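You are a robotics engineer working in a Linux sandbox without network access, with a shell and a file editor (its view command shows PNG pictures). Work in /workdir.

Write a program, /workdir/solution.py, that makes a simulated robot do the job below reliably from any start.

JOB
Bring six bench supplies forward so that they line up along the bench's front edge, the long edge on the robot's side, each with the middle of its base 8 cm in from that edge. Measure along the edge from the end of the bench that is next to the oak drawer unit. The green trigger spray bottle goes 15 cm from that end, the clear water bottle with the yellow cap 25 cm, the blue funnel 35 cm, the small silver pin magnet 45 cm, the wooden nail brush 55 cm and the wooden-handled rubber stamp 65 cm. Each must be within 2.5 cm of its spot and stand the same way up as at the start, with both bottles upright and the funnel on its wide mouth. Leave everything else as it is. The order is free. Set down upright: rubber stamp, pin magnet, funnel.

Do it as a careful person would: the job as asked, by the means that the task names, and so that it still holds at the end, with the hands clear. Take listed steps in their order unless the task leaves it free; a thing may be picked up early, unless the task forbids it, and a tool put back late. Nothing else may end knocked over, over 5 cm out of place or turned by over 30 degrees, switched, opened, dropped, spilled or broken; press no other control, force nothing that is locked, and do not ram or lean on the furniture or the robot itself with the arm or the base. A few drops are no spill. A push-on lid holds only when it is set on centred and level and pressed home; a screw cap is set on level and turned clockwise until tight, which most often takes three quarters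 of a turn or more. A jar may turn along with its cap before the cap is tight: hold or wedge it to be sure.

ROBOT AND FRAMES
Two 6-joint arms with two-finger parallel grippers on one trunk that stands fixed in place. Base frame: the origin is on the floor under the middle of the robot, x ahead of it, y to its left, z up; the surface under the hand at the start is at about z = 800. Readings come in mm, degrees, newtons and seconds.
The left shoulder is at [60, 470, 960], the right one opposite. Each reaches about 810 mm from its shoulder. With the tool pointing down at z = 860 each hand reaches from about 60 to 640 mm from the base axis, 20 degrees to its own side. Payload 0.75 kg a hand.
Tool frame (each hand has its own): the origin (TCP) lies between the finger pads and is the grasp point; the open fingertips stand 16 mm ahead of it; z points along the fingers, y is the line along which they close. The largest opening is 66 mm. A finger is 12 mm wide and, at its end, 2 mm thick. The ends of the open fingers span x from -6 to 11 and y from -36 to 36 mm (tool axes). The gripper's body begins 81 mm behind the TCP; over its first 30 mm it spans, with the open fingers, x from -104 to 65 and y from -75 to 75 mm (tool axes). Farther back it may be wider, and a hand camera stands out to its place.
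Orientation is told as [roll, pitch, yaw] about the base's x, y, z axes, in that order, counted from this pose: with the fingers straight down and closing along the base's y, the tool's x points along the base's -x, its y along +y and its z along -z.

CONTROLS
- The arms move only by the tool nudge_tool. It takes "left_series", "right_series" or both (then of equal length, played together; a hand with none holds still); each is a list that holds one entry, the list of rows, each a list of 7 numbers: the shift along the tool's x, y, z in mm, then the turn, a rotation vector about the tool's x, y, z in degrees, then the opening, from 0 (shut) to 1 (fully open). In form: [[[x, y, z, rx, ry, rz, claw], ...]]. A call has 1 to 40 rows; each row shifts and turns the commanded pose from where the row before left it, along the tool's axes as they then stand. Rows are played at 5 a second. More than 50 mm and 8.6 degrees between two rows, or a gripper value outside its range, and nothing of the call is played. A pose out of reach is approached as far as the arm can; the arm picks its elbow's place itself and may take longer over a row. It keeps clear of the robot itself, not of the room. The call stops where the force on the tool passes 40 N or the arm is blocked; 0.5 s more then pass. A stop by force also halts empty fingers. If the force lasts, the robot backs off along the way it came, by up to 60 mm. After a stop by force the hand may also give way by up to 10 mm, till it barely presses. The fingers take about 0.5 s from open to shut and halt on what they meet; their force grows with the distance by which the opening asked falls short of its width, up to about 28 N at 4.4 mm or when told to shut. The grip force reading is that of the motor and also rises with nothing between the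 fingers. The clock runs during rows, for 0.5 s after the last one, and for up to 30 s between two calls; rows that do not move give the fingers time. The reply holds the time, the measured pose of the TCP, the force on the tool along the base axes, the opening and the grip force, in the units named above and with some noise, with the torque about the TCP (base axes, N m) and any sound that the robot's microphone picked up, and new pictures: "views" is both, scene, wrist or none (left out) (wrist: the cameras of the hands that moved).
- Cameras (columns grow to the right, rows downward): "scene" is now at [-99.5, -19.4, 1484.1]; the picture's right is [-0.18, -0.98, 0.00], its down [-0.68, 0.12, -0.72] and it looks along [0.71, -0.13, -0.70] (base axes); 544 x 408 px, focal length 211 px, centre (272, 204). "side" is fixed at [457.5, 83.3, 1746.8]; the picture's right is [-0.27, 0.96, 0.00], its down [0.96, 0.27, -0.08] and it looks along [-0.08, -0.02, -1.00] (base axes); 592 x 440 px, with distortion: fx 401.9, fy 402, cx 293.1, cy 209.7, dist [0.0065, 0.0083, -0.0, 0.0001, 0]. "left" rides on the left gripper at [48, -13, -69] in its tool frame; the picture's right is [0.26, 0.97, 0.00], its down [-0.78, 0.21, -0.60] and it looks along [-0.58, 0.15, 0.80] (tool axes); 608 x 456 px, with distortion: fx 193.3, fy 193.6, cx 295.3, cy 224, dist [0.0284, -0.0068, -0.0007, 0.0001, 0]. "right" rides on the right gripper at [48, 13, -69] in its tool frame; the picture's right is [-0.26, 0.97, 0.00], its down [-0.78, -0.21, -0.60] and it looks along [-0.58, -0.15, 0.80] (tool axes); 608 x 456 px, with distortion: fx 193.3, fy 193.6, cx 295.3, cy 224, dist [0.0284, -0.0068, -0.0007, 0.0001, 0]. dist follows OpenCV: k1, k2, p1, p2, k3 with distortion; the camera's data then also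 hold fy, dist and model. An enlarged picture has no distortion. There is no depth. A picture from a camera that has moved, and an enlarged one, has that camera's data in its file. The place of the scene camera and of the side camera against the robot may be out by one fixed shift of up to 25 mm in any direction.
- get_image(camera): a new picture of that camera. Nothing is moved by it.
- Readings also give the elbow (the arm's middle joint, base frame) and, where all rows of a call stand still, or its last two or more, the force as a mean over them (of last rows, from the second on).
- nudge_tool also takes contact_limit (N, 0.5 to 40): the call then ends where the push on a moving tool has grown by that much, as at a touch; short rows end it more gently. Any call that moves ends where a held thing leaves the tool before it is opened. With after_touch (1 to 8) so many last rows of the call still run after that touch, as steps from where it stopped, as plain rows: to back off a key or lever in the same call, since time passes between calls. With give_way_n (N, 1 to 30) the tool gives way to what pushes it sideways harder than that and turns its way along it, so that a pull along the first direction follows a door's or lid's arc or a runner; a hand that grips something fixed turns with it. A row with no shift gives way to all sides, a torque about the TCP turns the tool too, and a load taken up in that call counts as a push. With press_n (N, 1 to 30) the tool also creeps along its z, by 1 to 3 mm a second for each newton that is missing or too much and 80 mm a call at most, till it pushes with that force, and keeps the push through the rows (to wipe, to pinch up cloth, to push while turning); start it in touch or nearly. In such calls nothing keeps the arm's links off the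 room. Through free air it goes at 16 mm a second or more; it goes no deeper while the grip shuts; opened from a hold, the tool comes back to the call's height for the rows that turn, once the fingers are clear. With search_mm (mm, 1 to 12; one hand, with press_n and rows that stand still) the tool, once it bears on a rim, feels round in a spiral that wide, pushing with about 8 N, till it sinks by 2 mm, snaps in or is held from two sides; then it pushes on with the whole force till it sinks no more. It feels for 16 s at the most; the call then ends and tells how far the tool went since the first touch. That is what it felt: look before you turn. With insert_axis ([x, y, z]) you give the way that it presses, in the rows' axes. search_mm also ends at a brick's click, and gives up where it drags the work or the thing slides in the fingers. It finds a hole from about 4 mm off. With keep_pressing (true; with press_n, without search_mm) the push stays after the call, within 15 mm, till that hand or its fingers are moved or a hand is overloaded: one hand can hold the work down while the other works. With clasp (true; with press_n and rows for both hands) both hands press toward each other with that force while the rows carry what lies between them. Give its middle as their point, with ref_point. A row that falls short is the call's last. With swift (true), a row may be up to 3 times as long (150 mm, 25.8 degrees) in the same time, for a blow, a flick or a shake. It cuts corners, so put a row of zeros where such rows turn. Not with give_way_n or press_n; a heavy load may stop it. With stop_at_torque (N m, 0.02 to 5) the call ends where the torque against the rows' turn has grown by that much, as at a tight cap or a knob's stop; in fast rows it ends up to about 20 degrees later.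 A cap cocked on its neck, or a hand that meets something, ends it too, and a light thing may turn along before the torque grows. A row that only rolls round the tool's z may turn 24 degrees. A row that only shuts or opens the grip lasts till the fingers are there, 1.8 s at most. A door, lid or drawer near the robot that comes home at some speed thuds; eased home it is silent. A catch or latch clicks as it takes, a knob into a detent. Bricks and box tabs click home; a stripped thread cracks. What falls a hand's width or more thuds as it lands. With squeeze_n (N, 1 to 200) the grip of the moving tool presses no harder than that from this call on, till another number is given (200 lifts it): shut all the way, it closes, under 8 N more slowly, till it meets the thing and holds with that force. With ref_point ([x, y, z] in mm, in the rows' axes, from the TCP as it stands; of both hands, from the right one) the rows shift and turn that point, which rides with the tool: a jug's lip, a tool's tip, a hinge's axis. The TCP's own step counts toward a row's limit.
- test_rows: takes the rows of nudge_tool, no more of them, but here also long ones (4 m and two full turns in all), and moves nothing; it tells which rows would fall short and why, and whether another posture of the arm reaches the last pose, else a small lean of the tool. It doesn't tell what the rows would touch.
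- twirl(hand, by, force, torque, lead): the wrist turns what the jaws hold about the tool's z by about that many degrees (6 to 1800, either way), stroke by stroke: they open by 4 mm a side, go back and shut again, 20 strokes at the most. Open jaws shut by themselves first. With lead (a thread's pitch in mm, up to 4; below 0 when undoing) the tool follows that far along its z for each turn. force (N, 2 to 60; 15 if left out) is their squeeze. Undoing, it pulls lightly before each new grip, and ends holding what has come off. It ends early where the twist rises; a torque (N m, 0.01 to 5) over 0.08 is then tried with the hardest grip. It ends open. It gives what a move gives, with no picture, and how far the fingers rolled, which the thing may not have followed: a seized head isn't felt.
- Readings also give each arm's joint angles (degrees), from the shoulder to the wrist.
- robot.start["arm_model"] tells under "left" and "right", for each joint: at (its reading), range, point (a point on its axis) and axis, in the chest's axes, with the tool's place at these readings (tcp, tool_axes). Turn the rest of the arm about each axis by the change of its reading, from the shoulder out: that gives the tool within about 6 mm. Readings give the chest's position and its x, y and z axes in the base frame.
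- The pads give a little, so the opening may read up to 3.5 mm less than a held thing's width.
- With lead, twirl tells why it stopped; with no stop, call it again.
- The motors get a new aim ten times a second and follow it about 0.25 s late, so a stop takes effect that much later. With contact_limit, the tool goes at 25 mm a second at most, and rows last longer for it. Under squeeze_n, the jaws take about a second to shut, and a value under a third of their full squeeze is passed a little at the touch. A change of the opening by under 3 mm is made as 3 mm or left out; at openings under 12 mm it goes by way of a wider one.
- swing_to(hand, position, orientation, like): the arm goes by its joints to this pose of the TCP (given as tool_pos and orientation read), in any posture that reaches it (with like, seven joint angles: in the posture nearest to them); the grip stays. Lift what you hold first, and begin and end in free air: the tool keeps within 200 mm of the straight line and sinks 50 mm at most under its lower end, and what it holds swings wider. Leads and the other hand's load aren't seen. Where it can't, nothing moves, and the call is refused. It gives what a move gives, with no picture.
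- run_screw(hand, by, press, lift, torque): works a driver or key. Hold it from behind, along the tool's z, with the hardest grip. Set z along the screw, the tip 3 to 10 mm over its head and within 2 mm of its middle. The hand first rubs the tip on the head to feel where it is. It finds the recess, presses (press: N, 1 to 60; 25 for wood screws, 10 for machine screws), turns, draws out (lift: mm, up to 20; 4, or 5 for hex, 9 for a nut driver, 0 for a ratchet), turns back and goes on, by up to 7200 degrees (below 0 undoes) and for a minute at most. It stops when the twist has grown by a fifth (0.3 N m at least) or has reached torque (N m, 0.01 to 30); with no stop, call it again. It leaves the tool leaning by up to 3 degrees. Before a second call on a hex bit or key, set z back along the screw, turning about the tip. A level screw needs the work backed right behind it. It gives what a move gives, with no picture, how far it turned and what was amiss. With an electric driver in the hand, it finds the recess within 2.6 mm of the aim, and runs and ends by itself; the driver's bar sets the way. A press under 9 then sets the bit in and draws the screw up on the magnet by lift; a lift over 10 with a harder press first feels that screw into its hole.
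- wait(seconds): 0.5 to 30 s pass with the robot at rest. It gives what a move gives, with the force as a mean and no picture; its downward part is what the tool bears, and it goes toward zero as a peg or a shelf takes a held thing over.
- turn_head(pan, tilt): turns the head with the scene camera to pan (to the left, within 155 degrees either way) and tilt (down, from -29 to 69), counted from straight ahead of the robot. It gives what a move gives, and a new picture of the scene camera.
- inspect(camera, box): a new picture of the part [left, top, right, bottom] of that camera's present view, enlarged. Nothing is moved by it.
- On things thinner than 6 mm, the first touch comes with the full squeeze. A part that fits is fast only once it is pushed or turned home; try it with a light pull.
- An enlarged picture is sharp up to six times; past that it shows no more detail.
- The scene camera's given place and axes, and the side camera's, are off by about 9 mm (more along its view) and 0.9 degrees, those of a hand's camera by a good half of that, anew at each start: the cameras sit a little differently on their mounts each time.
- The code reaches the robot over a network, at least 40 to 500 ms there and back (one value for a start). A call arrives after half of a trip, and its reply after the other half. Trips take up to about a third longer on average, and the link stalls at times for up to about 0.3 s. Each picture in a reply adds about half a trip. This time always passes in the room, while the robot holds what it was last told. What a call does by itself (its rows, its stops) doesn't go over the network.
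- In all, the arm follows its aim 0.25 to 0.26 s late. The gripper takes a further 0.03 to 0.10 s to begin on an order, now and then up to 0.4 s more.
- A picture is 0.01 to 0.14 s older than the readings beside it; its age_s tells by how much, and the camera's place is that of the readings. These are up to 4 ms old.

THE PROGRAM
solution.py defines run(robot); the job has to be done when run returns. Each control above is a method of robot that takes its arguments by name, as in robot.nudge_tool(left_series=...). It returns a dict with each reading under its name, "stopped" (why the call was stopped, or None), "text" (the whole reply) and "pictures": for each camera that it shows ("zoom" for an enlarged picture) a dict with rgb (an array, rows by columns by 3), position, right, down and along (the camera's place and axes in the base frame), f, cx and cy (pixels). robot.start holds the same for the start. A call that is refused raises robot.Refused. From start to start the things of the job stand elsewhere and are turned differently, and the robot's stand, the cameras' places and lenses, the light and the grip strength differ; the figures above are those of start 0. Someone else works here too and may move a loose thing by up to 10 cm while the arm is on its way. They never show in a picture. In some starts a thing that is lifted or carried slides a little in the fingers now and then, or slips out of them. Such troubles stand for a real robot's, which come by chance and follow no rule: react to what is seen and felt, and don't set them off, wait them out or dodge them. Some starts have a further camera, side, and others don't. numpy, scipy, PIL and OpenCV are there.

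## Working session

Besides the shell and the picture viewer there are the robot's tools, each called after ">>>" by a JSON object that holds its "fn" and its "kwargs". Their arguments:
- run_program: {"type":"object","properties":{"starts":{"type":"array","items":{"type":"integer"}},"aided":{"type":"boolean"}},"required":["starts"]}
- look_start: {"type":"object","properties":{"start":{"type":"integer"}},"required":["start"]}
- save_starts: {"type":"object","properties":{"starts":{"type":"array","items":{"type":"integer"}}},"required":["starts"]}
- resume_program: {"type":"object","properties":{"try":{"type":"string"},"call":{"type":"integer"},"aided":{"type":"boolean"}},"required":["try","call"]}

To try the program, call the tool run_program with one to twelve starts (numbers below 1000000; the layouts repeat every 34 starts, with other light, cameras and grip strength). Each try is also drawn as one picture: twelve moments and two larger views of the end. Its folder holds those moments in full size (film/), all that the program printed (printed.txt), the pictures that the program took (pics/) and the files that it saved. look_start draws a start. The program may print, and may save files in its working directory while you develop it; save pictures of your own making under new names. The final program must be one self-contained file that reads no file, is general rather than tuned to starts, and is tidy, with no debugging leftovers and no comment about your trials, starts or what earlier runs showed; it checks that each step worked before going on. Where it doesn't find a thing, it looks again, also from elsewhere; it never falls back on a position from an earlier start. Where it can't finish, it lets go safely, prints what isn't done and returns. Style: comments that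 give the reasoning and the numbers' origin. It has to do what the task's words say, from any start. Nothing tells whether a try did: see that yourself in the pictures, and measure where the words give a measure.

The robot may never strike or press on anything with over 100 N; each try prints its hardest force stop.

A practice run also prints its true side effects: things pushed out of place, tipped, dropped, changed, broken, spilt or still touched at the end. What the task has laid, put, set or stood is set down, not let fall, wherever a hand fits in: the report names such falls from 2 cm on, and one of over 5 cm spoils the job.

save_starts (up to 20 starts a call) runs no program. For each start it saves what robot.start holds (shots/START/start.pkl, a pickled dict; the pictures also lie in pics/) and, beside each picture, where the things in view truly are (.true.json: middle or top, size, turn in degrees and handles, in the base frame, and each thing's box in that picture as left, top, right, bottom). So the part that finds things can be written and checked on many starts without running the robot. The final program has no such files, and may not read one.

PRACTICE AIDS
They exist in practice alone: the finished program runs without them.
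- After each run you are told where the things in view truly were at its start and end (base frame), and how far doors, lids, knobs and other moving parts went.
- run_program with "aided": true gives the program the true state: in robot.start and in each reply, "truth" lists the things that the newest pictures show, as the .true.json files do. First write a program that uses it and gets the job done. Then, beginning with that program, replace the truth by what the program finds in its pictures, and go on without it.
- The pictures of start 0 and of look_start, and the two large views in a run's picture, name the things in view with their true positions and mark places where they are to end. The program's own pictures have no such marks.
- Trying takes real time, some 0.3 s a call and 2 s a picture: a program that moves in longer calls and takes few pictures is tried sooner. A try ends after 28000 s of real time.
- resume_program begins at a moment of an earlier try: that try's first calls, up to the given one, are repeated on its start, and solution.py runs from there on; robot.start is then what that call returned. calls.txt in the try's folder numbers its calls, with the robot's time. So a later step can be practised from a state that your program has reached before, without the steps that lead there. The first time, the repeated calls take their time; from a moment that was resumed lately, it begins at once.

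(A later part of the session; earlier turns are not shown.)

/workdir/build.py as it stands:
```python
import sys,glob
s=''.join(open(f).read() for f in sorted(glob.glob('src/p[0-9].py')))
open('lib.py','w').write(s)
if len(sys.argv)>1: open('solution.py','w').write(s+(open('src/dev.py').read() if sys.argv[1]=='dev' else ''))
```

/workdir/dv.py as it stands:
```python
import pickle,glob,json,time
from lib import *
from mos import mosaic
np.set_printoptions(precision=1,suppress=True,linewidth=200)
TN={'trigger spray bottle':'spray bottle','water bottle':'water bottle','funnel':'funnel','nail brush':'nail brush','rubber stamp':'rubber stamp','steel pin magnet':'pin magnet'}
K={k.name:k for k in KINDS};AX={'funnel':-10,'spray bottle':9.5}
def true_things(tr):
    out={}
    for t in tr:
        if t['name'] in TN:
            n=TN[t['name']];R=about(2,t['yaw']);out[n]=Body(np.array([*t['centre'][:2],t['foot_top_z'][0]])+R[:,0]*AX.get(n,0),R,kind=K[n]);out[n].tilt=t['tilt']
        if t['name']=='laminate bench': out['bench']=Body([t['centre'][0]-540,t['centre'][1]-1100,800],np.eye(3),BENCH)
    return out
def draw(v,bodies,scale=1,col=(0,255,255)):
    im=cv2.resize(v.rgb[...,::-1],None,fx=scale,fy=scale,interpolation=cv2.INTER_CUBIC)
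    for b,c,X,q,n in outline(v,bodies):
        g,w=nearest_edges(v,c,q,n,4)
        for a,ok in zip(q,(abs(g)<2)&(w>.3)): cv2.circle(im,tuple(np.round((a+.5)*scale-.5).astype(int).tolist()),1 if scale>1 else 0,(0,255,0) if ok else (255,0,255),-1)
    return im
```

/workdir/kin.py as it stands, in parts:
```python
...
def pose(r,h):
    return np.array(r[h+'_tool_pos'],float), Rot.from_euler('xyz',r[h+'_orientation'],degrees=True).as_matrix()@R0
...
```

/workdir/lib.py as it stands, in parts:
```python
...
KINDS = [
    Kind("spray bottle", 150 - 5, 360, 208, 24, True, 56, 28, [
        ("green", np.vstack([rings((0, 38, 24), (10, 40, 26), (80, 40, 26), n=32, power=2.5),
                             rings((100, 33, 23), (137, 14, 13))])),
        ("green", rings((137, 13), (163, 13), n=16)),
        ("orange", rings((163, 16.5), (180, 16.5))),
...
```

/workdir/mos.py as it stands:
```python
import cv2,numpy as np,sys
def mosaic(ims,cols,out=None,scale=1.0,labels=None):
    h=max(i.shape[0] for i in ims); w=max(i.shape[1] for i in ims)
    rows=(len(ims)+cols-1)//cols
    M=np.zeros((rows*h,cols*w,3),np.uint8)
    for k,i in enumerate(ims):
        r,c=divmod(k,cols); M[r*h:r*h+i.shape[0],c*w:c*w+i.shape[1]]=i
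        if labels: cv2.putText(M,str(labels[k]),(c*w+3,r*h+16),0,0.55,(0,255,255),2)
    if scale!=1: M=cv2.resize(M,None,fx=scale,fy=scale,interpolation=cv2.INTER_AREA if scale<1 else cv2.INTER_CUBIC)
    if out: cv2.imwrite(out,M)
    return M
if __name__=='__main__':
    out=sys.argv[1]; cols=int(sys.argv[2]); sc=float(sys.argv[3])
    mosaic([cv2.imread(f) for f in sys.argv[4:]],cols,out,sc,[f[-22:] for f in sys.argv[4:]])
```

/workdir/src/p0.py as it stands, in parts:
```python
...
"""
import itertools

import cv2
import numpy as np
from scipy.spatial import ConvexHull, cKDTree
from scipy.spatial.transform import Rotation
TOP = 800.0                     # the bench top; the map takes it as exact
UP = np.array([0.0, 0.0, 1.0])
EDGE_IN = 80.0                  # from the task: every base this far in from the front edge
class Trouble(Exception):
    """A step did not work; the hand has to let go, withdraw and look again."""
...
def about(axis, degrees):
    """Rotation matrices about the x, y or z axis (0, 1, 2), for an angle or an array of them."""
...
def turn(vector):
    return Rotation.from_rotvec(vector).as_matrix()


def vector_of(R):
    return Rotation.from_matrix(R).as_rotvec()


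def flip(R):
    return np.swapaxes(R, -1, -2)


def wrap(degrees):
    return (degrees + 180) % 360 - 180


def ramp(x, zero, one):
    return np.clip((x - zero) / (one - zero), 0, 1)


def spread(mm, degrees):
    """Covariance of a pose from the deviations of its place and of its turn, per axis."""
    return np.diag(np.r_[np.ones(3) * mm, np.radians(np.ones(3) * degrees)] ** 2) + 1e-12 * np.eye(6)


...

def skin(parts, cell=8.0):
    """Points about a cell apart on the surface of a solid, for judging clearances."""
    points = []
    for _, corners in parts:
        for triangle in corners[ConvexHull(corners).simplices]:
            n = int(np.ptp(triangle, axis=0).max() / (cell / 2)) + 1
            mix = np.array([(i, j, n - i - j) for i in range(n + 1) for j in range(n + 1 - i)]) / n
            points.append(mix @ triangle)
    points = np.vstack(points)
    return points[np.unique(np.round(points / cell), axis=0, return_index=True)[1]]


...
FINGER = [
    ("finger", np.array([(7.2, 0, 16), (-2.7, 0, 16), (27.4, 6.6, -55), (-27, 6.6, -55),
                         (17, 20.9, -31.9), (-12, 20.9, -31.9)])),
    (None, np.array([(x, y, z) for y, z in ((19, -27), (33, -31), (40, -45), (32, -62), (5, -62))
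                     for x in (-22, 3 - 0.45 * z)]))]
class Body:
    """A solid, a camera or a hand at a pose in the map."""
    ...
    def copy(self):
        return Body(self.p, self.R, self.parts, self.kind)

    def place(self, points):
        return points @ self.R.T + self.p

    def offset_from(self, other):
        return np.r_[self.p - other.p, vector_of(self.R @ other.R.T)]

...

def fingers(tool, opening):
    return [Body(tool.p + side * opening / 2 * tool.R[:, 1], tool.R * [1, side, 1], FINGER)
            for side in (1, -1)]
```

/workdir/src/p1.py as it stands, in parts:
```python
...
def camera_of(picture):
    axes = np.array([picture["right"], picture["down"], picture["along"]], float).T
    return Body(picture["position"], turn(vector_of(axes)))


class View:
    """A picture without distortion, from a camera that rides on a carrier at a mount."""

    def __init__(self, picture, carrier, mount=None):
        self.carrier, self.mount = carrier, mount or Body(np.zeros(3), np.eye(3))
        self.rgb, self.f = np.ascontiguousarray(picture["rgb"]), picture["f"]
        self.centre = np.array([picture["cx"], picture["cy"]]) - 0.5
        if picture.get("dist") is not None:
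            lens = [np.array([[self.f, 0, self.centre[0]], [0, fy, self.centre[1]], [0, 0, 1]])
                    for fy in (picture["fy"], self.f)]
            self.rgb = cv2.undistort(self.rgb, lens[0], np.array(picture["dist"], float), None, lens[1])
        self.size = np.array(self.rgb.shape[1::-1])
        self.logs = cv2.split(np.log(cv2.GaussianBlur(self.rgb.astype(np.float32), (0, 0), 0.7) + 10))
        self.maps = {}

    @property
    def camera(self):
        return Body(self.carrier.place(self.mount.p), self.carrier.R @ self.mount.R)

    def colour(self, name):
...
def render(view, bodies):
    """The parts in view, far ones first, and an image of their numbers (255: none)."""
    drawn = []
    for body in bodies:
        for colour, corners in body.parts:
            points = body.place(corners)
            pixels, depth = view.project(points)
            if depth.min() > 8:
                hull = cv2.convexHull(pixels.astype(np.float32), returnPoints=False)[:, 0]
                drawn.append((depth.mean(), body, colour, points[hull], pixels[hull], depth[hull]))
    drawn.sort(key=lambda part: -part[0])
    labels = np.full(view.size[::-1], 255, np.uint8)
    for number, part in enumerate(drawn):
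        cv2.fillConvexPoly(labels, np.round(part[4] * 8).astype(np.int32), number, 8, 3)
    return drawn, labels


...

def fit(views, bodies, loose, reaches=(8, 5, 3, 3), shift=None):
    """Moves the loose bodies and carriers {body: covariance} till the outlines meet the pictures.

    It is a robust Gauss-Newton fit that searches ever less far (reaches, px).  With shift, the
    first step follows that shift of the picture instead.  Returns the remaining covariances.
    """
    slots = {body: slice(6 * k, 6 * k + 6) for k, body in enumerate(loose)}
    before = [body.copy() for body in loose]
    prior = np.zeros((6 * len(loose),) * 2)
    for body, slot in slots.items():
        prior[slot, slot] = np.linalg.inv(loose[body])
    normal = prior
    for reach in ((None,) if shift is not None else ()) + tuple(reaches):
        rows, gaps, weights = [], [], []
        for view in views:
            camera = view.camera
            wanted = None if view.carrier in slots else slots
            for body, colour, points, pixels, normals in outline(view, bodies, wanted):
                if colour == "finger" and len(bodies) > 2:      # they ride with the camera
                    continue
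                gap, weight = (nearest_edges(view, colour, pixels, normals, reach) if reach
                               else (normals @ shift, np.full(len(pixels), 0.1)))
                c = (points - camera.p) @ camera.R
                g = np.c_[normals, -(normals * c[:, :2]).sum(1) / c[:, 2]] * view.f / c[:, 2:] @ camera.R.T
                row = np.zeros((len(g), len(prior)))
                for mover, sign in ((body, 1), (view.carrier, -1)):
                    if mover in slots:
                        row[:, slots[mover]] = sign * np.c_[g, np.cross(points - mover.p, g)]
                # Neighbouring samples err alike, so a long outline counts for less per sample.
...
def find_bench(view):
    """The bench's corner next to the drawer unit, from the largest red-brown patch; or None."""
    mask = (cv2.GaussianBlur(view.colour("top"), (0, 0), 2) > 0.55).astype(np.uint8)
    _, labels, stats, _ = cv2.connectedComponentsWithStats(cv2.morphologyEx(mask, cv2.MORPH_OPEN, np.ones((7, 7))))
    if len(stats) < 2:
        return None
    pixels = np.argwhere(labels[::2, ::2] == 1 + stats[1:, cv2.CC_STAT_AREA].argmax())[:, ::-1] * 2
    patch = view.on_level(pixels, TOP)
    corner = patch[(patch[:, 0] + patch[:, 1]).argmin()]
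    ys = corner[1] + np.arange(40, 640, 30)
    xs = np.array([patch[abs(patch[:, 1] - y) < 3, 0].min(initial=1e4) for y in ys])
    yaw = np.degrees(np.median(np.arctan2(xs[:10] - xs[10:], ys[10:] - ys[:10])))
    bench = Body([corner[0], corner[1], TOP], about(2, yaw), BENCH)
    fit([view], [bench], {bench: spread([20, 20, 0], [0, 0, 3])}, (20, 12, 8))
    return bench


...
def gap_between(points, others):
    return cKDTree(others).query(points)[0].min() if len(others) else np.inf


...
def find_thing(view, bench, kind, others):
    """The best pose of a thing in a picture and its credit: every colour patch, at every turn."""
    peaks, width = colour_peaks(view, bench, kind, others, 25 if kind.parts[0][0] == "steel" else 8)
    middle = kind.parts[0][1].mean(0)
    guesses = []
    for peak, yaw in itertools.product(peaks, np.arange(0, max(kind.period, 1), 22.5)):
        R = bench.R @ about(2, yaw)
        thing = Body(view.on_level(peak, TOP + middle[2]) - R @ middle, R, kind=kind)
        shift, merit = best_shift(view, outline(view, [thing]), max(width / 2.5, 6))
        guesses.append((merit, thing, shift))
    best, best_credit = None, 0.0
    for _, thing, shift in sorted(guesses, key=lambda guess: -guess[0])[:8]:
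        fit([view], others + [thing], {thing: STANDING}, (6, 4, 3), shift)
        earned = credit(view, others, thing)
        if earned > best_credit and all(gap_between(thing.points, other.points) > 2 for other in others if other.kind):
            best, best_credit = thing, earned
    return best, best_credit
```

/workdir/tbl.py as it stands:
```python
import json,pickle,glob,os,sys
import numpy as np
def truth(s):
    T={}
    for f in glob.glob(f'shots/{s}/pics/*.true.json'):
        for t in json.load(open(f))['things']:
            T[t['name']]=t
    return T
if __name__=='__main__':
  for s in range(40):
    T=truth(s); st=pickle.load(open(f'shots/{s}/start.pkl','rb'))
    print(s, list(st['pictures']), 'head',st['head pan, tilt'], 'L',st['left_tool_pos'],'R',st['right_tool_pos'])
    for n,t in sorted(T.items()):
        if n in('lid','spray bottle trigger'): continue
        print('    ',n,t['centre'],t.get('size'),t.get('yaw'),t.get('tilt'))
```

```bash
cd /workdir && python3 - <<'EOF'
s=open('src/p1.py').read()
s=s.replace('''    """A picture without distortion, from a camera that rides on a carrier at a mount."""

    def __init__(self, picture, carrier, mount=None):
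        self.carrier, self.mount = carrier, mount or Body(np.zeros(3), np.eye(3))
''','''    """A picture without distortion, from a camera that rides on a carrier at a mount.

    The riders, in the carrier's axes, move with the camera and hide what lies behind them.
    """

    def __init__(self, picture, carrier, mount=ORIGIN, riders=()):
        self.carrier, self.mount, self.riders = carrier, mount, riders
''')
s=s.replace('''        return Body(self.carrier.place(self.mount.p), self.carrier.R @ self.mount.R)
''','''        return self.carrier.carry(self.mount)
''')
s=s.replace('''    drawn = []
    for body in bodies:
        for colour, corners in body.parts:
            points = body.place(corners)
''','''    drawn = []
    for body in list(bodies) + [view.carrier.carry(rider) for rider in view.riders]:
        for colour, corners in body.parts:
            colour, points = colour if body in bodies else None, body.place(corners)
''')
s=s.replace('''                if colour == "finger" and len(bodies) > 2:      # they ride with the camera
                    continue
''','')
open('src/p1.py','w').write(s)
s=open('src/p0.py').read()
s=s.replace('''    def offset_from(self, other):
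''','''    def carry(self, rider):
        """A body that is given in this one's axes, in the map's."""
        return Body(self.place(rider.p), self.R @ rider.R, rider.parts, rider.kind)

    def own_axes(self, other):
        """A body of the map, in this one's axes."""
        return Body((other.p - self.p) @ self.R, self.R.T @ other.R, other.parts, other.kind)

    def offset_from(self, other):
''')
s=s.replace('''def fingers(tool, opening):
    return [Body(tool.p + side * opening / 2 * tool.R[:, 1], tool.R * [1, side, 1], FINGER)
            for side in (1, -1)]
''','''ORIGIN = Body(np.zeros(3), np.eye(3))


def fingers(opening):
    return [Body([0, side * opening / 2, 0], np.diag([1, side, 1]), FINGER) for side in (1, -1)]
''')
open('src/p0.py','w').write(s)
EOF
cat > src/p2.py <<'EOF'


# ------------------------------------------------------------------ the arms
# A pose of a hand is (x, y, z, heading, tilt) in the map: the fingers lean forward from straight
# down by the tilt, toward the heading, and always close along a level line.

# The links, as the robot's arm model gives them; the upper arm is cranked by 60 mm.
UPPER, CRANK, FORE, HAND = np.hypot(300, 60), np.degrees(np.arctan2(60, 300)), 300.0, 200.0
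FULL_OPENING = 66.0


def axes_of(poses):
    return about(2, poses[..., 3]) @ about(1, 180 - poses[..., 4])


def chain(shoulder, q):
    """The tool's place and axes at joint angles q, and a point and the axis of each joint."""
    q = np.moveaxis(q, -1, 0)
    swing = about(2, q[0])
    elbow = shoulder + UPPER * (swing @ about(1, q[1] + CRANK))[..., 2]
    fore = swing @ about(1, q[1] + q[2])
    wrist = elbow + FORE * fore[..., 2]
    rolled = fore @ about(2, q[3])
    R = rolled @ about(1, q[4]) @ about(2, q[5])
    points = np.stack(np.broadcast_arrays(shoulder, shoulder, elbow, wrist, wrist, wrist), -2)
    axes = np.stack([swing[..., 2], swing[..., 1], swing[..., 1], fore[..., 2], rolled[..., 1], R[..., 2]], -2)
    return wrist + HAND * R[..., 2], R, points, axes


def joints_for(shoulder, p, R):
    """The joint angles (elbow up) for poses of the tool, and the wrist's way from the shoulder."""
    wrist = p - HAND * R[..., 2] - shoulder
    stretch = np.linalg.norm(wrist, axis=-1)
    d = np.clip(stretch, 50, UPPER + FORE - 1)
    swing = np.degrees(np.arctan2(wrist[..., 1], wrist[..., 0]))
    line = np.degrees(np.arccos(wrist[..., 2] / stretch))
    upper = line - np.degrees(np.arccos((UPPER ** 2 + d ** 2 - FORE ** 2) / (2 * UPPER * d))) - CRANK
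    fore = line + np.degrees(np.arccos((FORE ** 2 + d ** 2 - UPPER ** 2) / (2 * FORE * d)))
    M = flip(about(2, swing) @ about(1, fore)) @ R
    hand = np.degrees([np.arctan2(M[..., 1, 2], M[..., 0, 2]), np.arccos(np.clip(M[..., 2, 2], -1, 1)),
                       np.arctan2(M[..., 2, 1], -M[..., 2, 0])])
    return np.stack([swing, upper, fore - upper, *hand], -1), stretch


class Misreading:
    """A Kalman filter for how far a hand truly lies from where its motors are read.

    Its state is an offset of each joint, of the tool on its wrist and of the map against the
    base, and a rest that belongs to the posture of the last look and fades away from it.  The
    deviations follow the robot's description: some millimetres, and 2 to 6 degrees.
    """

    REST = spread(3, 0.7)

    def __init__(self, shoulder):
        self.shoulder, self.last, self.state = shoulder, np.zeros(6), np.zeros(24)
        self.covariance = block_diag(np.eye(6) * np.radians(1.5) ** 2, spread(3, 3), spread(12, 0.7), self.REST)

    def likeness(self, q):
        return np.exp(-np.linalg.norm(q - self.last, axis=-1) / 80)

    def effects(self, q):
        """The shift and turn of the tool for each entry of the state."""
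        p, R, points, axes = chain(self.shoulder, q)
        H = np.zeros(p.shape[:-1] + (6, 24))
        H[..., :3, :6], H[..., 3:, :6] = flip(np.cross(axes, p[..., None, :] - points)), flip(axes)
        H[..., :3, 6:9] = H[..., 3:, 9:12] = R
        H[..., 12:18] = np.eye(6)
        H[..., :3, 15:18] = flip(np.cross(np.eye(3), p[..., None, :] - [450, 0, TOP]))
        H[..., 18:] = np.eye(6) * self.likeness(q)[..., None, None]
        return H

    def error(self, q):
        e = self.effects(q) @ self.state
        return e[..., :3], turn(e[..., 3:])

    def come_to(self, q):
        """Moves the rest to the posture q; returns the covariance of the tool's pose there."""
        kept = self.likeness(q)
        fade = np.r_[np.ones(18), np.full(6, kept)]
        self.last, self.state = q, self.state * fade
        self.covariance = self.covariance * np.outer(fade, fade)
        self.covariance[18:, 18:] += (1 - kept ** 2) * self.REST + spread(0.7, 0.15)
        H = self.effects(q)
        return H @ self.covariance @ H.T

    def learn(self, correction, remaining):
        """Takes in a fit that began with the covariance from come_to."""
        H = self.effects(self.last)
        before = H @ self.covariance @ H.T
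        gain = self.covariance @ H.T @ np.linalg.inv(before)
        self.state = self.state + gain @ correction
        self.covariance = self.covariance - gain @ (before - remaining) @ gain.T


class Arm:
    """Moves one hand to poses of the map, in spite of soft joints and misread poses."""

    def __init__(self, robot, side):
        self.robot, self.side, self.outward = robot, side, 1 if side == "left" else -1
        self.shoulder = np.array([60.0, 470.0 * self.outward, 960.0])
        self.misreading = Misreading(self.shoulder)
        # Friction stops each joint short of its command, and the weight pulls it down: reading
        # less command, in degrees, when it turns backward and when it turns forward.  These are
        # usual values of this arm; they are measured anew after every move.
        self.lag = np.array([[0.3, 1.2, 0.8, 0.4, 0.4, 0.4], [-0.3, -0.6, -0.4, -0.4, -0.4, -0.4]])
        self.sense = np.zeros(6, int)
        self.read(robot.start)
        self.command, self.opening = self.as_read(robot.start), FULL_OPENING
        self.pose = np.r_[self.command.p, 0, 0]
        self.mount = self.command.own_axes(camera_of(robot.start["pictures"][side]))
        # Out here the arm hides nothing from the head, and its camera faces the wall.
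        self.rest = np.array([430, 440 * self.outward, 1180, -8 * self.outward, 58.0])
        self.held = None        # the thing in the fingers, in the tool's axes

    def as_read(self, reply):
        R = Rotation.from_euler("xyz", reply[self.side + "_orientation"], degrees=True).as_matrix()
        return Body(reply[self.side + "_tool_pos"], R * [-1, 1, -1])

    def read(self, reply):
        tool = self.as_read(reply)
        self.q, self.width = joints_for(self.shoulder, tool.p, tool.R)[0], reply[self.side + "_width"]

    @property
    def tool(self):
        """Where the tool is believed to be."""
        p, R = chain(self.shoulder, self.q)[:2]
        shift, twist = self.misreading.error(self.q)
        return Body(p + shift, twist @ R)

    def joints(self, poses, rounds=3):
        """The readings at which the tool truly has these poses, and the wrist's stretch."""
        p, R = poses[..., :3], axes_of(poses)
        q, stretch = joints_for(self.shoulder, p, R)
        for _ in range(rounds):
            shift, twist = self.misreading.error(q)
            q, stretch = joints_for(self.shoulder, p - shift, flip(twist) @ R)
        return q, stretch

    def play(self, rows, **options):
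        """Plays rows of shifts and turns; raises Trouble if they are cut short."""
        for first in range(0, len(rows), 40):
            series = [[*map(float, row), self.opening / FULL_OPENING] for row in rows[first:first + 40]]
            reply = self.robot.nudge_tool(**{self.side + "_series": [series]}, views="none", **options)
            self.read(reply)
            if reply["stopped"] or "out of reach" in reply["text"]:
                self.command = self.as_read(reply)      # the robot goes on from where it has got to
                raise Trouble(f"the {self.side} arm stopped: {reply['stopped'] or 'out of reach'}")

    def drive(self, path, learn=True):
        """Runs through joint readings, one a row, with each joint's command ahead by its lag."""
        rows, each, asked = [], np.arange(6), np.zeros(6, bool)
        for before, q in zip([self.q, *path], path):
            moving = abs(q - before) > 0.01
            self.sense, asked = np.where(moving, q > before, self.sense).astype(int), asked | moving
            aim = q - self.lag[self.sense, each]
            step = self.command.own_axes(Body(*chain(self.shoulder, aim)[:2]))
            twist = vector_of(step.R)
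            n = 1 + int(max(np.linalg.norm(step.p) / 48, np.degrees(np.linalg.norm(twist)) / 8.3))
            rows += [[*(step.p @ turn(twist * k / n) / n), *np.degrees(twist / n)] for k in range(n)]
            self.command = self.command.carry(step)
        self.play(rows + [np.zeros(6)])
        if learn:
            self.lag[self.sense[asked], each[asked]] = np.clip(self.q - aim, -5, 5)[asked]

    def follow(self, poses, pace, learn=True):
        """Goes through poses, at most pace mm a row, with a gentle start and end."""
        q = self.joints(poses)[0]
        q += np.linspace(1, 0, len(q))[:, None] * (self.q - q[0])
        rows = np.maximum(np.linalg.norm(np.diff(poses[:, :3], axis=0), axis=1) / pace,
                          abs(np.diff(q, axis=0)).max(1) / (3 + pace / 10))
        clock = np.r_[0, np.cumsum(rows + 1e-6)]
        speed = np.r_[0.3, 0.7, np.ones(max(int(clock[-1]) - 1, 0)), 0.7, 0.3]
        self.pose = poses[-1]
        ticks = np.cumsum(speed) / speed.sum() * clock[-1]
        self.drive(np.array([np.interp(ticks, clock, joint) for joint in q.T]).T, learn)

    def go(self, pose, pace, learn=True):
        self.follow(np.linspace(self.pose, pose, 12), pace, learn)

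    def miss(self):
        return np.linalg.norm(self.tool.p - self.pose[:3])

    def settle(self, within):
        """Nudges the joints that friction has left short till the tool is that near its pose."""
        for _ in range(5):
            gap = self.joints(self.pose)[0] - self.q
            if self.miss() < within and abs(gap[3:]).max() < 2:
                break
            levers = np.radians([550, 550, 450, 150, 200, 60])     # mm at the tool for a degree
            gap[abs(gap) * levers < within / 2.5] = 0
            self.drive(self.q + np.outer([0.5, 1], gap))

    def open_to(self, opening, **options):
        self.opening = opening
        self.play([np.zeros(6)] * 3, **options)
EOF
sed -i 's/^from scipy.spatial import ConvexHull, cKDTree/from scipy.linalg import block_diag\nfrom scipy.spatial import ConvexHull, cKDTree/' src/p0.py
cat > src/p3.py <<'EOF'


# ------------------------------------------------------------------ planning
# Costs are near 0 for a roomy, easy move, near 1 for a tight one and NEVER for a collision.

NEVER = 100.0
BACK_OFF = 80.0         # a grip is approached and left along the fingers, from this far
CARRY = 30.0            # above the bench: more than the arm's sag, too little to harm in a fall
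TILTS, HEADINGS = np.arange(0, 71, 10.0), np.arange(-180, 180, 10.0)

# The hand as boxes (x from, to, half width, z from, to) in the tool's axes.  They share out the
# span that the robot's description gives, as the pictures of the hand show it.
HAND_BOXES = np.array([(-45, 45, 75, -125, -62), (-108, -40, 28, -150, -78), (33, 65, 32, -100, -53),
                       (-40, 40, 45, -230, -125)], float)
FINGER_BOXES = np.array([(-6, 11, 8, -5, 16), (-14, 18, 21, -30, -5), (-27, 28, 40, -62, -30)], float)
FOREARM_RADIUS = 48.0
PLATFORM = (175.0, 905.0)       # the robot's own deck ends at this x and z


def boxes_of(opening):
    return np.vstack([HAND_BOXES, FINGER_BOXES + [0, 0, opening / 2, 0, 0]])


def hand_gap(poses, boxes, points):
    """The distance between points and the hand's boxes, for each pose."""
    gap = np.full(len(poses), np.inf)
    if len(points):
        R = axes_of(poses).astype(np.float32)
        x, y, z = np.moveaxis(flip(R) @ points.T.astype(np.float32) - flip(R) @ poses[:, :3, None].astype(np.float32), 1, 0)
        for x0, x1, half, z0, z1 in boxes.tolist():
            out = np.maximum(np.maximum(x0 - x, x - x1), 0) ** 2 + np.maximum(abs(y) - half, 0) ** 2
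            gap = np.minimum(gap, (out + np.maximum(np.maximum(z0 - z, z - z1), 0) ** 2).min(1))
    return np.sqrt(gap)


def tightness(gap, touch=4.0, roomy=35.0):
    return np.where(gap < touch, NEVER, 3 * ramp(gap, roomy, touch) ** 2)


def strain(arm, poses):
    """The cost of postures that are stretched, near a singularity, or near the bench or the deck."""
    q, stretch = arm.joints(poses, 1)
    # (value, from where it costs, where it is ruled out): the arm is straight at 606 mm, the
    # joints end at 70, 126 and 175 degrees, and a straight wrist cannot be steered.
    limits = [(stretch, 565, 598), (stretch, 260, 170), (q[:, 1], 60, 68), (abs(q[:, 3]), 35, 85),
              (q[:, 4], 32, 13), (q[:, 4], 100, 120), (abs(q[:, 5]), 90, 160)]
    R = axes_of(poses)
    corners = np.array([(x, side * half, z) for x0, x1, half, z0, z1 in HAND_BOXES
                        for x in (x0, x1) for side in (-1, 1) for z in (z0, z1)])
    x, _, z = np.moveaxis(R @ corners.T + poses[:, :3, None], 1, 0)
    limits += [(z.min(1) - TOP, 30, 8), (np.maximum(x - PLATFORM[0], z - PLATFORM[1]).min(1), 35, 8)]
    shares = np.array([ramp(*limit) for limit in limits])
    return np.where(shares.max(0) < 1, 2 * (shares ** 3).sum(0), NEVER)


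def crowding(arm, poses, opening, points):
    """The cost of the hand or the forearm being near points."""
    gap = hand_gap(poses, boxes_of(opening), points)
    high = points[points[:, 2] > TOP + 90]      # the forearm never comes lower than this
    if len(high):
        joints = chain(arm.shoulder, joints_for(arm.shoulder, poses[:, :3], axes_of(poses))[0])[2]
        along = np.linspace(joints[:, 2], joints[:, 3], 8)
        gap = np.minimum(gap, cKDTree(high).query(along, distance_upper_bound=100)[0].min(0) - FOREARM_RADIUS - 5)
    return tightness(gap)


def backed_off(poses, distance):
    """Poses drawn back along the fingers, and up if those lie flat."""
    way = -axes_of(poses)[..., 2] + UP * ramp(poses[..., 4:], 30, 70) * 0.4
    return poses + np.concatenate([way * distance, 0 * way[..., :2]], -1)


def on_approach(cost, poses):
    """The worst of a cost on the last stretch to each pose."""
    return np.max([cost(backed_off(poses, distance)) for distance in (0, BACK_OFF / 2, BACK_OFF)], 0)


def all_grips(kind, place):
    """Every pose that has the gripped part of a thing at a place, by tilt and heading."""
    tilt, heading = np.meshgrid(TILTS, HEADINGS, indexing="ij")
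    return np.c_[np.tile(place + UP * kind.height, (tilt.size, 1)), heading.ravel(), tilt.ravel()]


def askew(thing, heading):
    """By how much closing fingers turn a flat thing into line with them."""
    return wrap(2 * (heading - thing.yaw)) / 2 if thing.kind.flat else 0 * heading


class Site:
    """The costs of gripping a thing at one place, or of leaving it there, for arm, tilt, heading."""

    def __init__(self, arms, thing, turned_at_will, fixed):
        kind = thing.kind
        self.arms, self.kind, self.poses = arms, kind, all_grips(kind, thing.p)
        own = 0.5 * ((self.poses[:, 4] - 25) / 40) ** 2       # a little tilt shows the camera more
        if not turned_at_will:
            # The grip has some five times the torque that it takes to turn a bottle on the bench.
            off = abs(askew(thing, self.poses[:, 3]))
            own = own + np.where(off > 26, NEVER, 1.5 * (off / 26) ** 2)
            own = own + tightness(hand_gap(self.poses, HAND_BOXES, thing.points), 3, 15)
        self.base = np.array([own + on_approach(lambda poses: strain(arm, poses), self.poses) for arm in arms])
        self.base = self.base + self.near(fixed).clip(0, 3)

    def near(self, points):
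        cost = np.zeros_like(self.base)
        for k, arm in enumerate(self.arms):
            fit_ = self.base[k] < NEVER
            close = points[np.linalg.norm(points[:, :2] - self.poses[0, :2], axis=1) < 330]
            if fit_.any() and len(close):
                cost[k, fit_] = on_approach(lambda poses: crowding(arm, poses, self.kind.opening, close), self.poses[fit_])
        return cost
EOF
```

```text
(no output)
```

```bash
cd /workdir && python3 - <<'EOF'
import re
s=open('src/p1.py').read()
s=s.replace('''def fit(views, bodies, loose, reaches=(8, 5, 3, 3), shift=None):
    """Moves the loose bodies and carriers {body: covariance} till the outlines meet the pictures.

    It is a robust Gauss-Newton fit that searches ever less far (reaches, px).  With shift, the
    first step follows that shift of the picture instead.  Returns the remaining covariances.
    """''','''def fit(scenes, loose, reaches=(8, 5, 3, 3), shift=None):
    """Moves the loose bodies and carriers {body: covariance} till the outlines meet the pictures.

    Each scene is a view and the bodies in it.  It is a robust Gauss-Newton fit that searches ever
    less far (reaches, px); with shift, a first step follows that shift of the picture.  Returns
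    the remaining covariances.
    """''')
s=s.replace("        for view in views:\n            camera","        for view, bodies in scenes:\n            camera")
s=s.replace("fit([view], [bench], {","fit([(view, [bench])], {")
s=s.replace("fit([view], others + [thing], {","fit([(view, others + [thing])], {")
open('src/p1.py','w').write(s)
s=open('src/p0.py').read()
s=s.replace("def skin(parts, cell=8.0):","def skin(parts, cell=10.0):")
open('src/p0.py','w').write(s)
s=open('src/p2.py').read()
s=s.replace('''    def play(self, rows, **options):
        """Plays rows of shifts and turns; raises Trouble if they are cut short."""''','''    def play(self, rows, views="none", **options):
        """Plays rows of shifts and turns; raises Trouble if they are cut short."""''')
s=s.replace('''views="none", **options)
            self.read''','''views=views, **options)
            self.read''')
s=s.replace(''' or 'out of reach'}")

''',''' or 'out of reach'}")
        return reply

''')
s+='''
    def picture(self):
        return self.play([np.zeros(6)], "wrist")["pictures"][self.side]

    def find_mount(self):
        """Corrects the camera's place on the hand by where it sees the fingers, open and shut."""
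        scenes = []
        for opening in (0.0, FULL_OPENING / 2, FULL_OPENING):
            self.open_to(opening)
            scenes.append((View(self.picture(), self.mount), fingers(self.width)))
        fit(scenes, {self.mount: spread(4, 0.6)}, (30, 24, 18, 13, 9, 6, 4, 3, 3))
'''
open('src/p2.py','w').write(s)
s=open('src/p3.py').read()
s=s[:s.index('class Site:')]
s=s.replace('''def crowding(arm, poses, opening, points):''','''def crowding(arm, poses, opening, points, roomy=35.0):''')
s=s.replace('''    return tightness(gap)


def backed_off''','''    return tightness(gap, 4, roomy)


def backed_off''')
s+='''def route(start, end, cost, bend):
    """The best of many smooth curves between two poses, as (cost, poses).

    Their two control points scatter by bend; shorter curves are tried first.
    """
    t = np.linspace(0, 1, 28)[:, None]
    chance = np.random.default_rng(0)
    pulls = chance.normal(size=(2, 400, 1, 5)) * bend * np.linspace(0, 1, 400)[:, None, None]
    pulls[..., 2] = abs(pulls[..., 2])
    curves = start + (end - start) * t + 3 * t * (1 - t) * ((1 - t) * pulls[0] + t * pulls[1])
    detours = np.linalg.norm(np.diff(curves, axis=1), axis=2).sum(1) / 500
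    best = NEVER, curves[0]
    for batch in np.argsort(detours).reshape(-1, 20):
        if detours[batch[0]] > best[0]:
            break
        costs = cost(curves[batch].reshape(-1, 5)).reshape(len(batch), -1)
        totals = detours[batch] + costs.max(1) + costs.mean(1)
        if totals.min() < best[0]:
            best = totals.min(), curves[batch[totals.argmin()]]
    return best


def free_route(arm, start, end, opening, points):
    """A way for the empty hand.  It keeps above the bottles where it can: things may be moved."""
    def cost(poses):
        low = ramp(poses[:, 2], TOP + 290, TOP + 150)
        return strain(arm, poses) + crowding(arm, poses, opening, points, 60) + 2 * low
    return route(start, end, cost, np.array([120, 120, 200, 15, 10]))


def carrying_route(arm, start, end, load, points, clutter):
    """A way for a load (its points in the tool's axes), as low over the bench as can be."""
    trees = cKDTree(points), cKDTree(clutter)

    def cost(poses):
        carried = load @ flip(axes_of(poses)) + poses[:, None, :3]
        gap, stray = (tree.query(carried, distance_upper_bound=45)[0].min(1) for tree in trees)
        return (strain(arm, poses) + crowding(arm, poses, 30, points)
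                + tightness(gap, 6, 45) + tightness(stray, 6, 30).clip(0, 4))

    best = NEVER, None
    for height, risk in ((CARRY, 0), (115, 8), (265, 16)):      # over nothing, small things, all
        if best[0] > risk:
            rise = np.linspace(CARRY / 3, height, 8)[:, None] * np.eye(5)[2]
            total, way = route(start + rise[-1], end + rise[-1], cost, np.array([200, 200, 0, 20, 0]))
            total += risk + cost(np.vstack([start + rise, end + rise])).max() / 2
            best = (total, way) if total < min(best[0], NEVER / 2) else best
    return best


def cloud(things):
    return np.vstack([[0, 0, 0]] + [thing.points for thing in things])


class Site:
    """The costs of having a thing in the fingers at one place, by arm, tilt and heading."""

    def __init__(self, arms, thing, clutter, as_it_stands):
        self.arms, self.thing, self.poses = arms, thing, all_grips(thing.kind, thing.p)
        own = 0.5 * ((self.poses[:, 4] - 25) / 40) ** 2       # a little tilt shows the camera more
        if as_it_stands:
            # The grip has some five times the torque that it takes to turn a bottle on the bench.
            off = abs(askew(thing, self.poses[:, 3]))
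            own += np.where(off > 26, NEVER, 1.5 * (off / 26) ** 2)
            own += tightness(hand_gap(self.poses, HAND_BOXES, thing.points), 3, 15)
        self.base = np.array([own + on_approach(lambda poses: strain(arm, poses), self.poses) for arm in arms])
        self.base += self.near(clutter).clip(0, 3)
        self.known = {}

    def near(self, points):
        cost = np.zeros_like(self.base)
        close = points[np.linalg.norm(points[:, :2] - self.thing.p[:2], axis=1) < 330]
        for arm, row, possible in zip(self.arms, cost, self.base < NEVER):
            if possible.any() and len(close):
                row[possible] = on_approach(lambda poses: crowding(arm, poses, self.thing.kind.opening, close),
                                            self.poses[possible])
        return cost

    def among(self, others):
        """The costs as [arm, tilt, heading], and the cost of the thing itself standing here."""
        for other in others:
            if other not in self.known:
                self.known[other] = self.near(other.points), gap_between(self.thing.points, other.points)
        hand = self.base + sum(self.known[other][0] for other in others)
        gap = min([np.inf] + [self.known[other][1] for other in others])
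        return hand.reshape(len(self.arms), len(TILTS), -1), float(tightness(gap, 8, 16))


Move = collections.namedtuple("Move", "cost arm thing place grip way_in way_over")


class Planner:
    """Chooses the next move, with the moves after it in mind."""

    DETOUR = 9.0        # the cost of setting a thing down on the way and gripping it anew

    def __init__(self, arms, bench, things, unfinished, clutter):
        self.arms, self.bench, self.things, self.clutter = arms, bench, things, clutter
        self.unfinished = frozenset(unfinished)
        # Till its grip is chosen, a thing is taken to end with its long side across the row.
        self.ends = {thing: Body(spot_of(bench, thing.kind), bench.R, kind=thing.kind) for thing in unfinished}
        self.sites = {thing: (Site(arms, thing, clutter, True), Site(arms, end, clutter, False))
                      for thing, end in self.ends.items()}
        self.totals = {frozenset(): 0.0}

    def others(self, thing, left):
        """The other things as they stand when only some are left to be moved."""
        return [other if other in left else self.ends.get(other, other) for other in self.things if other is not thing]

    def step(self, thing, left):
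        """The cost of moving this thing next and then the rest of those left, in their best order."""
        (take, _), (put, spot) = (site.among(self.others(thing, left)) for site in self.sites[thing])
        own = min((take.min(2) + put.min(2)).min() + spot, take.min() + self.DETOUR)
        rest = left - {thing}
        if rest not in self.totals:
            self.totals[rest] = min(self.step(other, rest) for other in rest)
        return own + self.totals[rest]

    def next_move(self):
        moves = []
        for thing in sorted(self.unfinished, key=lambda thing: self.step(thing, self.unfinished)):
            later = self.totals[self.unfinished - {thing}]
            if all(self.step(thing, self.unfinished) + 1 < total for total, _ in moves):
                move = self.move_to(thing, self.sites[thing][1])
                moves += [(move.cost + later, move)] if move else []
        # Rather than force a tight move, a thing is set aside; it costs a move more.
        for thing in sorted(self.unfinished, key=lambda thing: self.step(thing, self.unfinished)):
            later = self.totals[self.unfinished - {thing}] + self.DETOUR
            if all(later + 1 < total for total, _ in moves):
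                move = self.move_aside(thing)
                moves += [(move.cost + later, move)] if move else []
        return min(moves, key=lambda entry: entry[0])[1] if moves else None

    def move_to(self, thing, site):
        """The best way to bring a thing to a site, or None.

        A thing has to keep its tilt to stay upright, so only the heading changes on the way.
        """
        others = self.others(thing, self.unfinished)
        points, neighbours = cloud(others), cloud(others + self.others(thing, frozenset()))
        take, put = self.sites[thing][0].among(others)[0], site.among(others)[0]
        # The room that the thing has at the site, now and in the end, for each turn that it may get.
        tree, standing = cKDTree(points), cKDTree(neighbours)
        turned = thing.kind.skin @ flip(about(2, HEADINGS)) + site.thing.p
        room = (tightness(tree.query(turned, distance_upper_bound=50)[0].min(1), 8, 16)
                + tightness(standing.query(turned, distance_upper_bound=50)[0].min(1), 8, 45).clip(0, 4) / 2)
        swing = wrap(HEADINGS - HEADINGS[:, None])
        yaws = (thing.yaw + askew(thing, HEADINGS))[:, None] + swing
        costs = (take[..., None] + put[..., None, :] + (swing / 120) ** 2
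                 + room[np.round((yaws + 180) / 10).astype(int) % len(HEADINGS)])
        best = None
        choices = costs.reshape(-1, len(HEADINGS) ** 2)
        for choice in np.argsort(choices.min(1))[:4]:
            cost = choices[choice].min()
            if cost >= (best.cost - 1.5 if best else NEVER):
                break
            arm, tilt = self.arms[choice // len(TILTS)], TILTS[choice % len(TILTS)]
            first, last = divmod(choices[choice].argmin(), len(HEADINGS))
            lift = UP * thing.kind.height
            grip = np.r_[thing.p + lift, HEADINGS[first], tilt]
            release = np.r_[site.thing.p + lift, HEADINGS[first] + swing[first, last], tilt]
            load = (thing.points - grip[:3]) @ axes_of(grip)
            over, way_over = carrying_route(arm, grip, release, load, points, self.clutter)
            if over < NEVER and (best is None or cost + over < best.cost):
                into, way_in = free_route(arm, arm.rest, backed_off(grip, BACK_OFF), thing.kind.opening, cloud(self.things))
                if into < NEVER:
                    best = Move(cost + over, arm, thing, site.thing.p, grip, way_in, way_over)
        return best

    def move_aside(self, thing):
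        """A move to a free place that blocks no spot and from which the thing's own is in reach."""
        others = self.others(thing, self.unfinished)
        taken = np.vstack([cloud(others + self.others(thing, frozenset())), self.clutter])[:, :2]
        places = self.bench.place(np.array([(x, y, 0.0) for x in range(80, 400, 35) for y in range(100, 800, 35)]))
        room = cKDTree(taken).query(places[:, :2])[0] - np.linalg.norm(thing.kind.skin[:, :2], axis=1).max()
        places = places[(room > 15) & (np.linalg.norm(places - thing.p, axis=1) > 60)]
        take = self.sites[thing][0].among(others)[0].min(2)
        put = self.sites[thing][1].base.reshape(len(self.arms), len(TILTS), -1).min(2)
        costs = []
        for place in places:
            here = np.array([strain(arm, all_grips(thing.kind, place)) for arm in self.arms])
            here = here.reshape(len(self.arms), len(TILTS), -1).min(2)
            way = np.linalg.norm(place - thing.p) + np.linalg.norm(place - self.ends[thing].p)
            costs.append((take + here).min() + (here + put).min() + way / 500)
        moves = [self.move_to(thing, Site(self.arms, Body(places[k], thing.R, kind=thing.kind), self.clutter, False))
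                 for k in np.argsort(costs)[:5] if costs[k] < NEVER]
        return min(filter(None, moves), key=lambda move: move.cost, default=None)
'''
s=s.replace('''def axes''','''def axes''')
s=s.replace('''def boxes_of(opening):''','''def spot_of(bench, kind):
    return bench.place(np.array([EDGE_IN, kind.along, 0.0]))


def boxes_of(opening):''')
open('src/p3.py','w').write(s)
s=open('src/p0.py').read()
s=s.replace("import itertools\n","import collections\nimport itertools\n")
open('src/p0.py','w').write(s)
EOF
python3 build.py
cat > t6.py <<'EOF'
from dv import *
import tbl,sys
class FR:
    def __init__(s,st): s.start=st
def sim(s,jit=0,seed=0):
    T=true_things(tbl.truth(s).values());st=pickle.load(open(f'shots/{s}/start.pkl','rb'))
    if len(T)<7: return print(s,'incomplete',list(T))
    arms=[Arm(FR(st),h) for h in('left','right')];b=T.pop('bench');th=list(T.values());out=[];t0=time.time()
    if jit:
        rg=np.random.default_rng(seed+s);t=th[rg.integers(6)];p=t.p.copy()
        while 1:
            a=rg.uniform(0,6.3);t.p=p+jit*np.array([np.cos(a),np.sin(a),0])
            if gap_between(t.points,cloud([o for o in th if o is not t]))>15 and t.p[0]<720: break
        out.append('J:'+t.kind.name[:3])
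    for k in range(12):
        un=[t for t in th if np.linalg.norm(t.p-spot_of(b,t.kind))>5]
        if not un: break
        m=Planner(arms,b,th,un,np.zeros((1,3))).next_move()
        if m is None: out.append('STUCK '+str([(t.kind.name,t.p[:2].tolist()) for t in un]));break
        t=m.thing;t.R=about(2,t.yaw+askew(t,m.grip[3])+m.way_over[-1,3]-m.grip[3]);t.p=m.place.copy()
        out.append('%s%s%s t%d %d>%d%s c%.1f'%(t.kind.name.split()[-1][:3] if 'bottle' not in t.kind.name else t.kind.name[:3],'' if np.linalg.norm(t.p-spot_of(b,t.kind))<5 else '*',m.arm.side[0].upper(),m.grip[4],m.grip[3],m.way_over[-1,3],' HIGH' if m.way_over[0,2]-m.grip[2]>50 else '',m.cost))
    print(s,'%.0fs'%(time.time()-t0),'|'.join(out),flush=True)
if __name__=='__main__':
    for s in range(int(sys.argv[1]),int(sys.argv[2])): sim(s,int(sys.argv[3]) if len(sys.argv)>3 else 0)
EOF
export OMP_NUM_THREADS=1 OPENBLAS_NUM_THREADS=1; timeout 500 python3 t6.py 0 4
```

```text
0 46s sprR t20 90>130 c0.6|magL t20 -20>-20 c1.1|watL t50 -60>-90 c1.8|funL t40 -20>-30 c2.5|staL t20 0>0 c3.2|bruL t10 80>50 c2.0
1 43s bruL t20 -90>-90 c0.2|sprR t30 90>120 c0.7|magL t20 40>60 c1.9|funL t50 -20>10 c2.7|watL t60 -60>-90 c3.1|staL t20 -80>-90 c2.6
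2 29s bruR t30 90>80 c0.2|magL t0 -100>-90 c1.2|watR t40 40>30 c1.0|sprR t20 90>40 c1.1|staL t20 -30>-100 c1.7|funL t40 -60>-90 c2.7
3 25s bruL t10 -90>-90 c0.9|sprR t20 90>130 c0.6|magL t0 -90>-90 c1.3|watL t50 -60>-90 c1.8|staL t20 -70>-80 c2.4|funL t40 -50>-80 c2.7
```

```bash
cd /workdir && export OMP_NUM_THREADS=1 OPENBLAS_NUM_THREADS=1; python3 -m cProfile -s cumtime t6.py 0 1 | head -32 | cut -c1-150; python3 -c "
from dv import *
print([(k.name,len(k.skin)) for k in KINDS])"
```

```text
0 48s sprR t20 90>130 c0.6|magL t20 -20>-20 c1.1|watL t50 -60>-90 c1.8|funL t40 -20>-30 c2.5|staL t20 0>0 c3.2|bruL t10 80>50 c2.0
         1735880 function calls (1717682 primitive calls) in 48.688 seconds

   Ordered by: cumulative time

   ncalls  tottime  percall  cumtime  percall filename:lineno(function)
    381/1    0.002    0.000   48.689   48.689 {built-in method builtins.exec}
        1    0.000    0.000   48.689   48.689 t6.py:1(<module>)
        1    0.001    0.001   48.296   48.296 t6.py:5(sim)
        6    0.000    0.000   48.011    8.002 lib.py:953(next_move)
       11    0.086    0.008   46.829    4.257 lib.py:968(move_to)
       37    0.083    0.002   46.631    1.260 lib.py:835(route)
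       26    0.006    0.000   39.535    1.521 lib.py:865(carrying_route)
      515    0.680    0.001   39.426    0.077 lib.py:869(cost)
     1545   24.426    0.016   24.588    0.016 lib.py:871(<genexpr>)
     2106    0.643    0.000   20.992    0.010 lib.py:802(crowding)
     2127   17.221    0.008   19.446    0.009 lib.py:770(hand_gap)
       11    0.000    0.000    7.198    0.654 lib.py:857(free_route)
      214    0.003    0.000    7.178    0.034 lib.py:859(cost)
      981    0.166    0.000    1.536    0.002 lib.py:786(strain)
    17040    1.504    0.000    1.504    0.000 {built-in method builtins.abs}
      543    0.002    0.000    1.326    0.002 lib.py:819(on_approach)
11329/9358    0.010    0.000    1.189    0.000 {built-in method builtins.sorted}
   360/60    0.002    0.000    1.182    0.020 lib.py:944(step)
       21    0.000    0.000    1.179    0.056 lib.py:955(<lambda>)
     1080    0.001    0.000    1.177    0.001 lib.py:946(<genexpr>)
      742    0.004    0.000    1.175    0.002 lib.py:913(among)
      981    0.032    0.000    1.174    0.001 lib.py:665(joints)
      392    0.009    0.000    1.096    0.003 lib.py:904(near)
     1377    0.001    0.000    1.023    0.001 lib.py:909(<lambda>)
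10062/9068    0.001    0.000    0.926    0.000 {built-in method builtins.min}
   414/90    0.000    0.000    0.925    0.010 lib.py:950(<genexpr>)
[('spray bottle', 542), ('water bottle', 503), ('funnel', 386), ('nail brush', 149), ('rubber stamp', 163), ('pin magnet', 36)]
```

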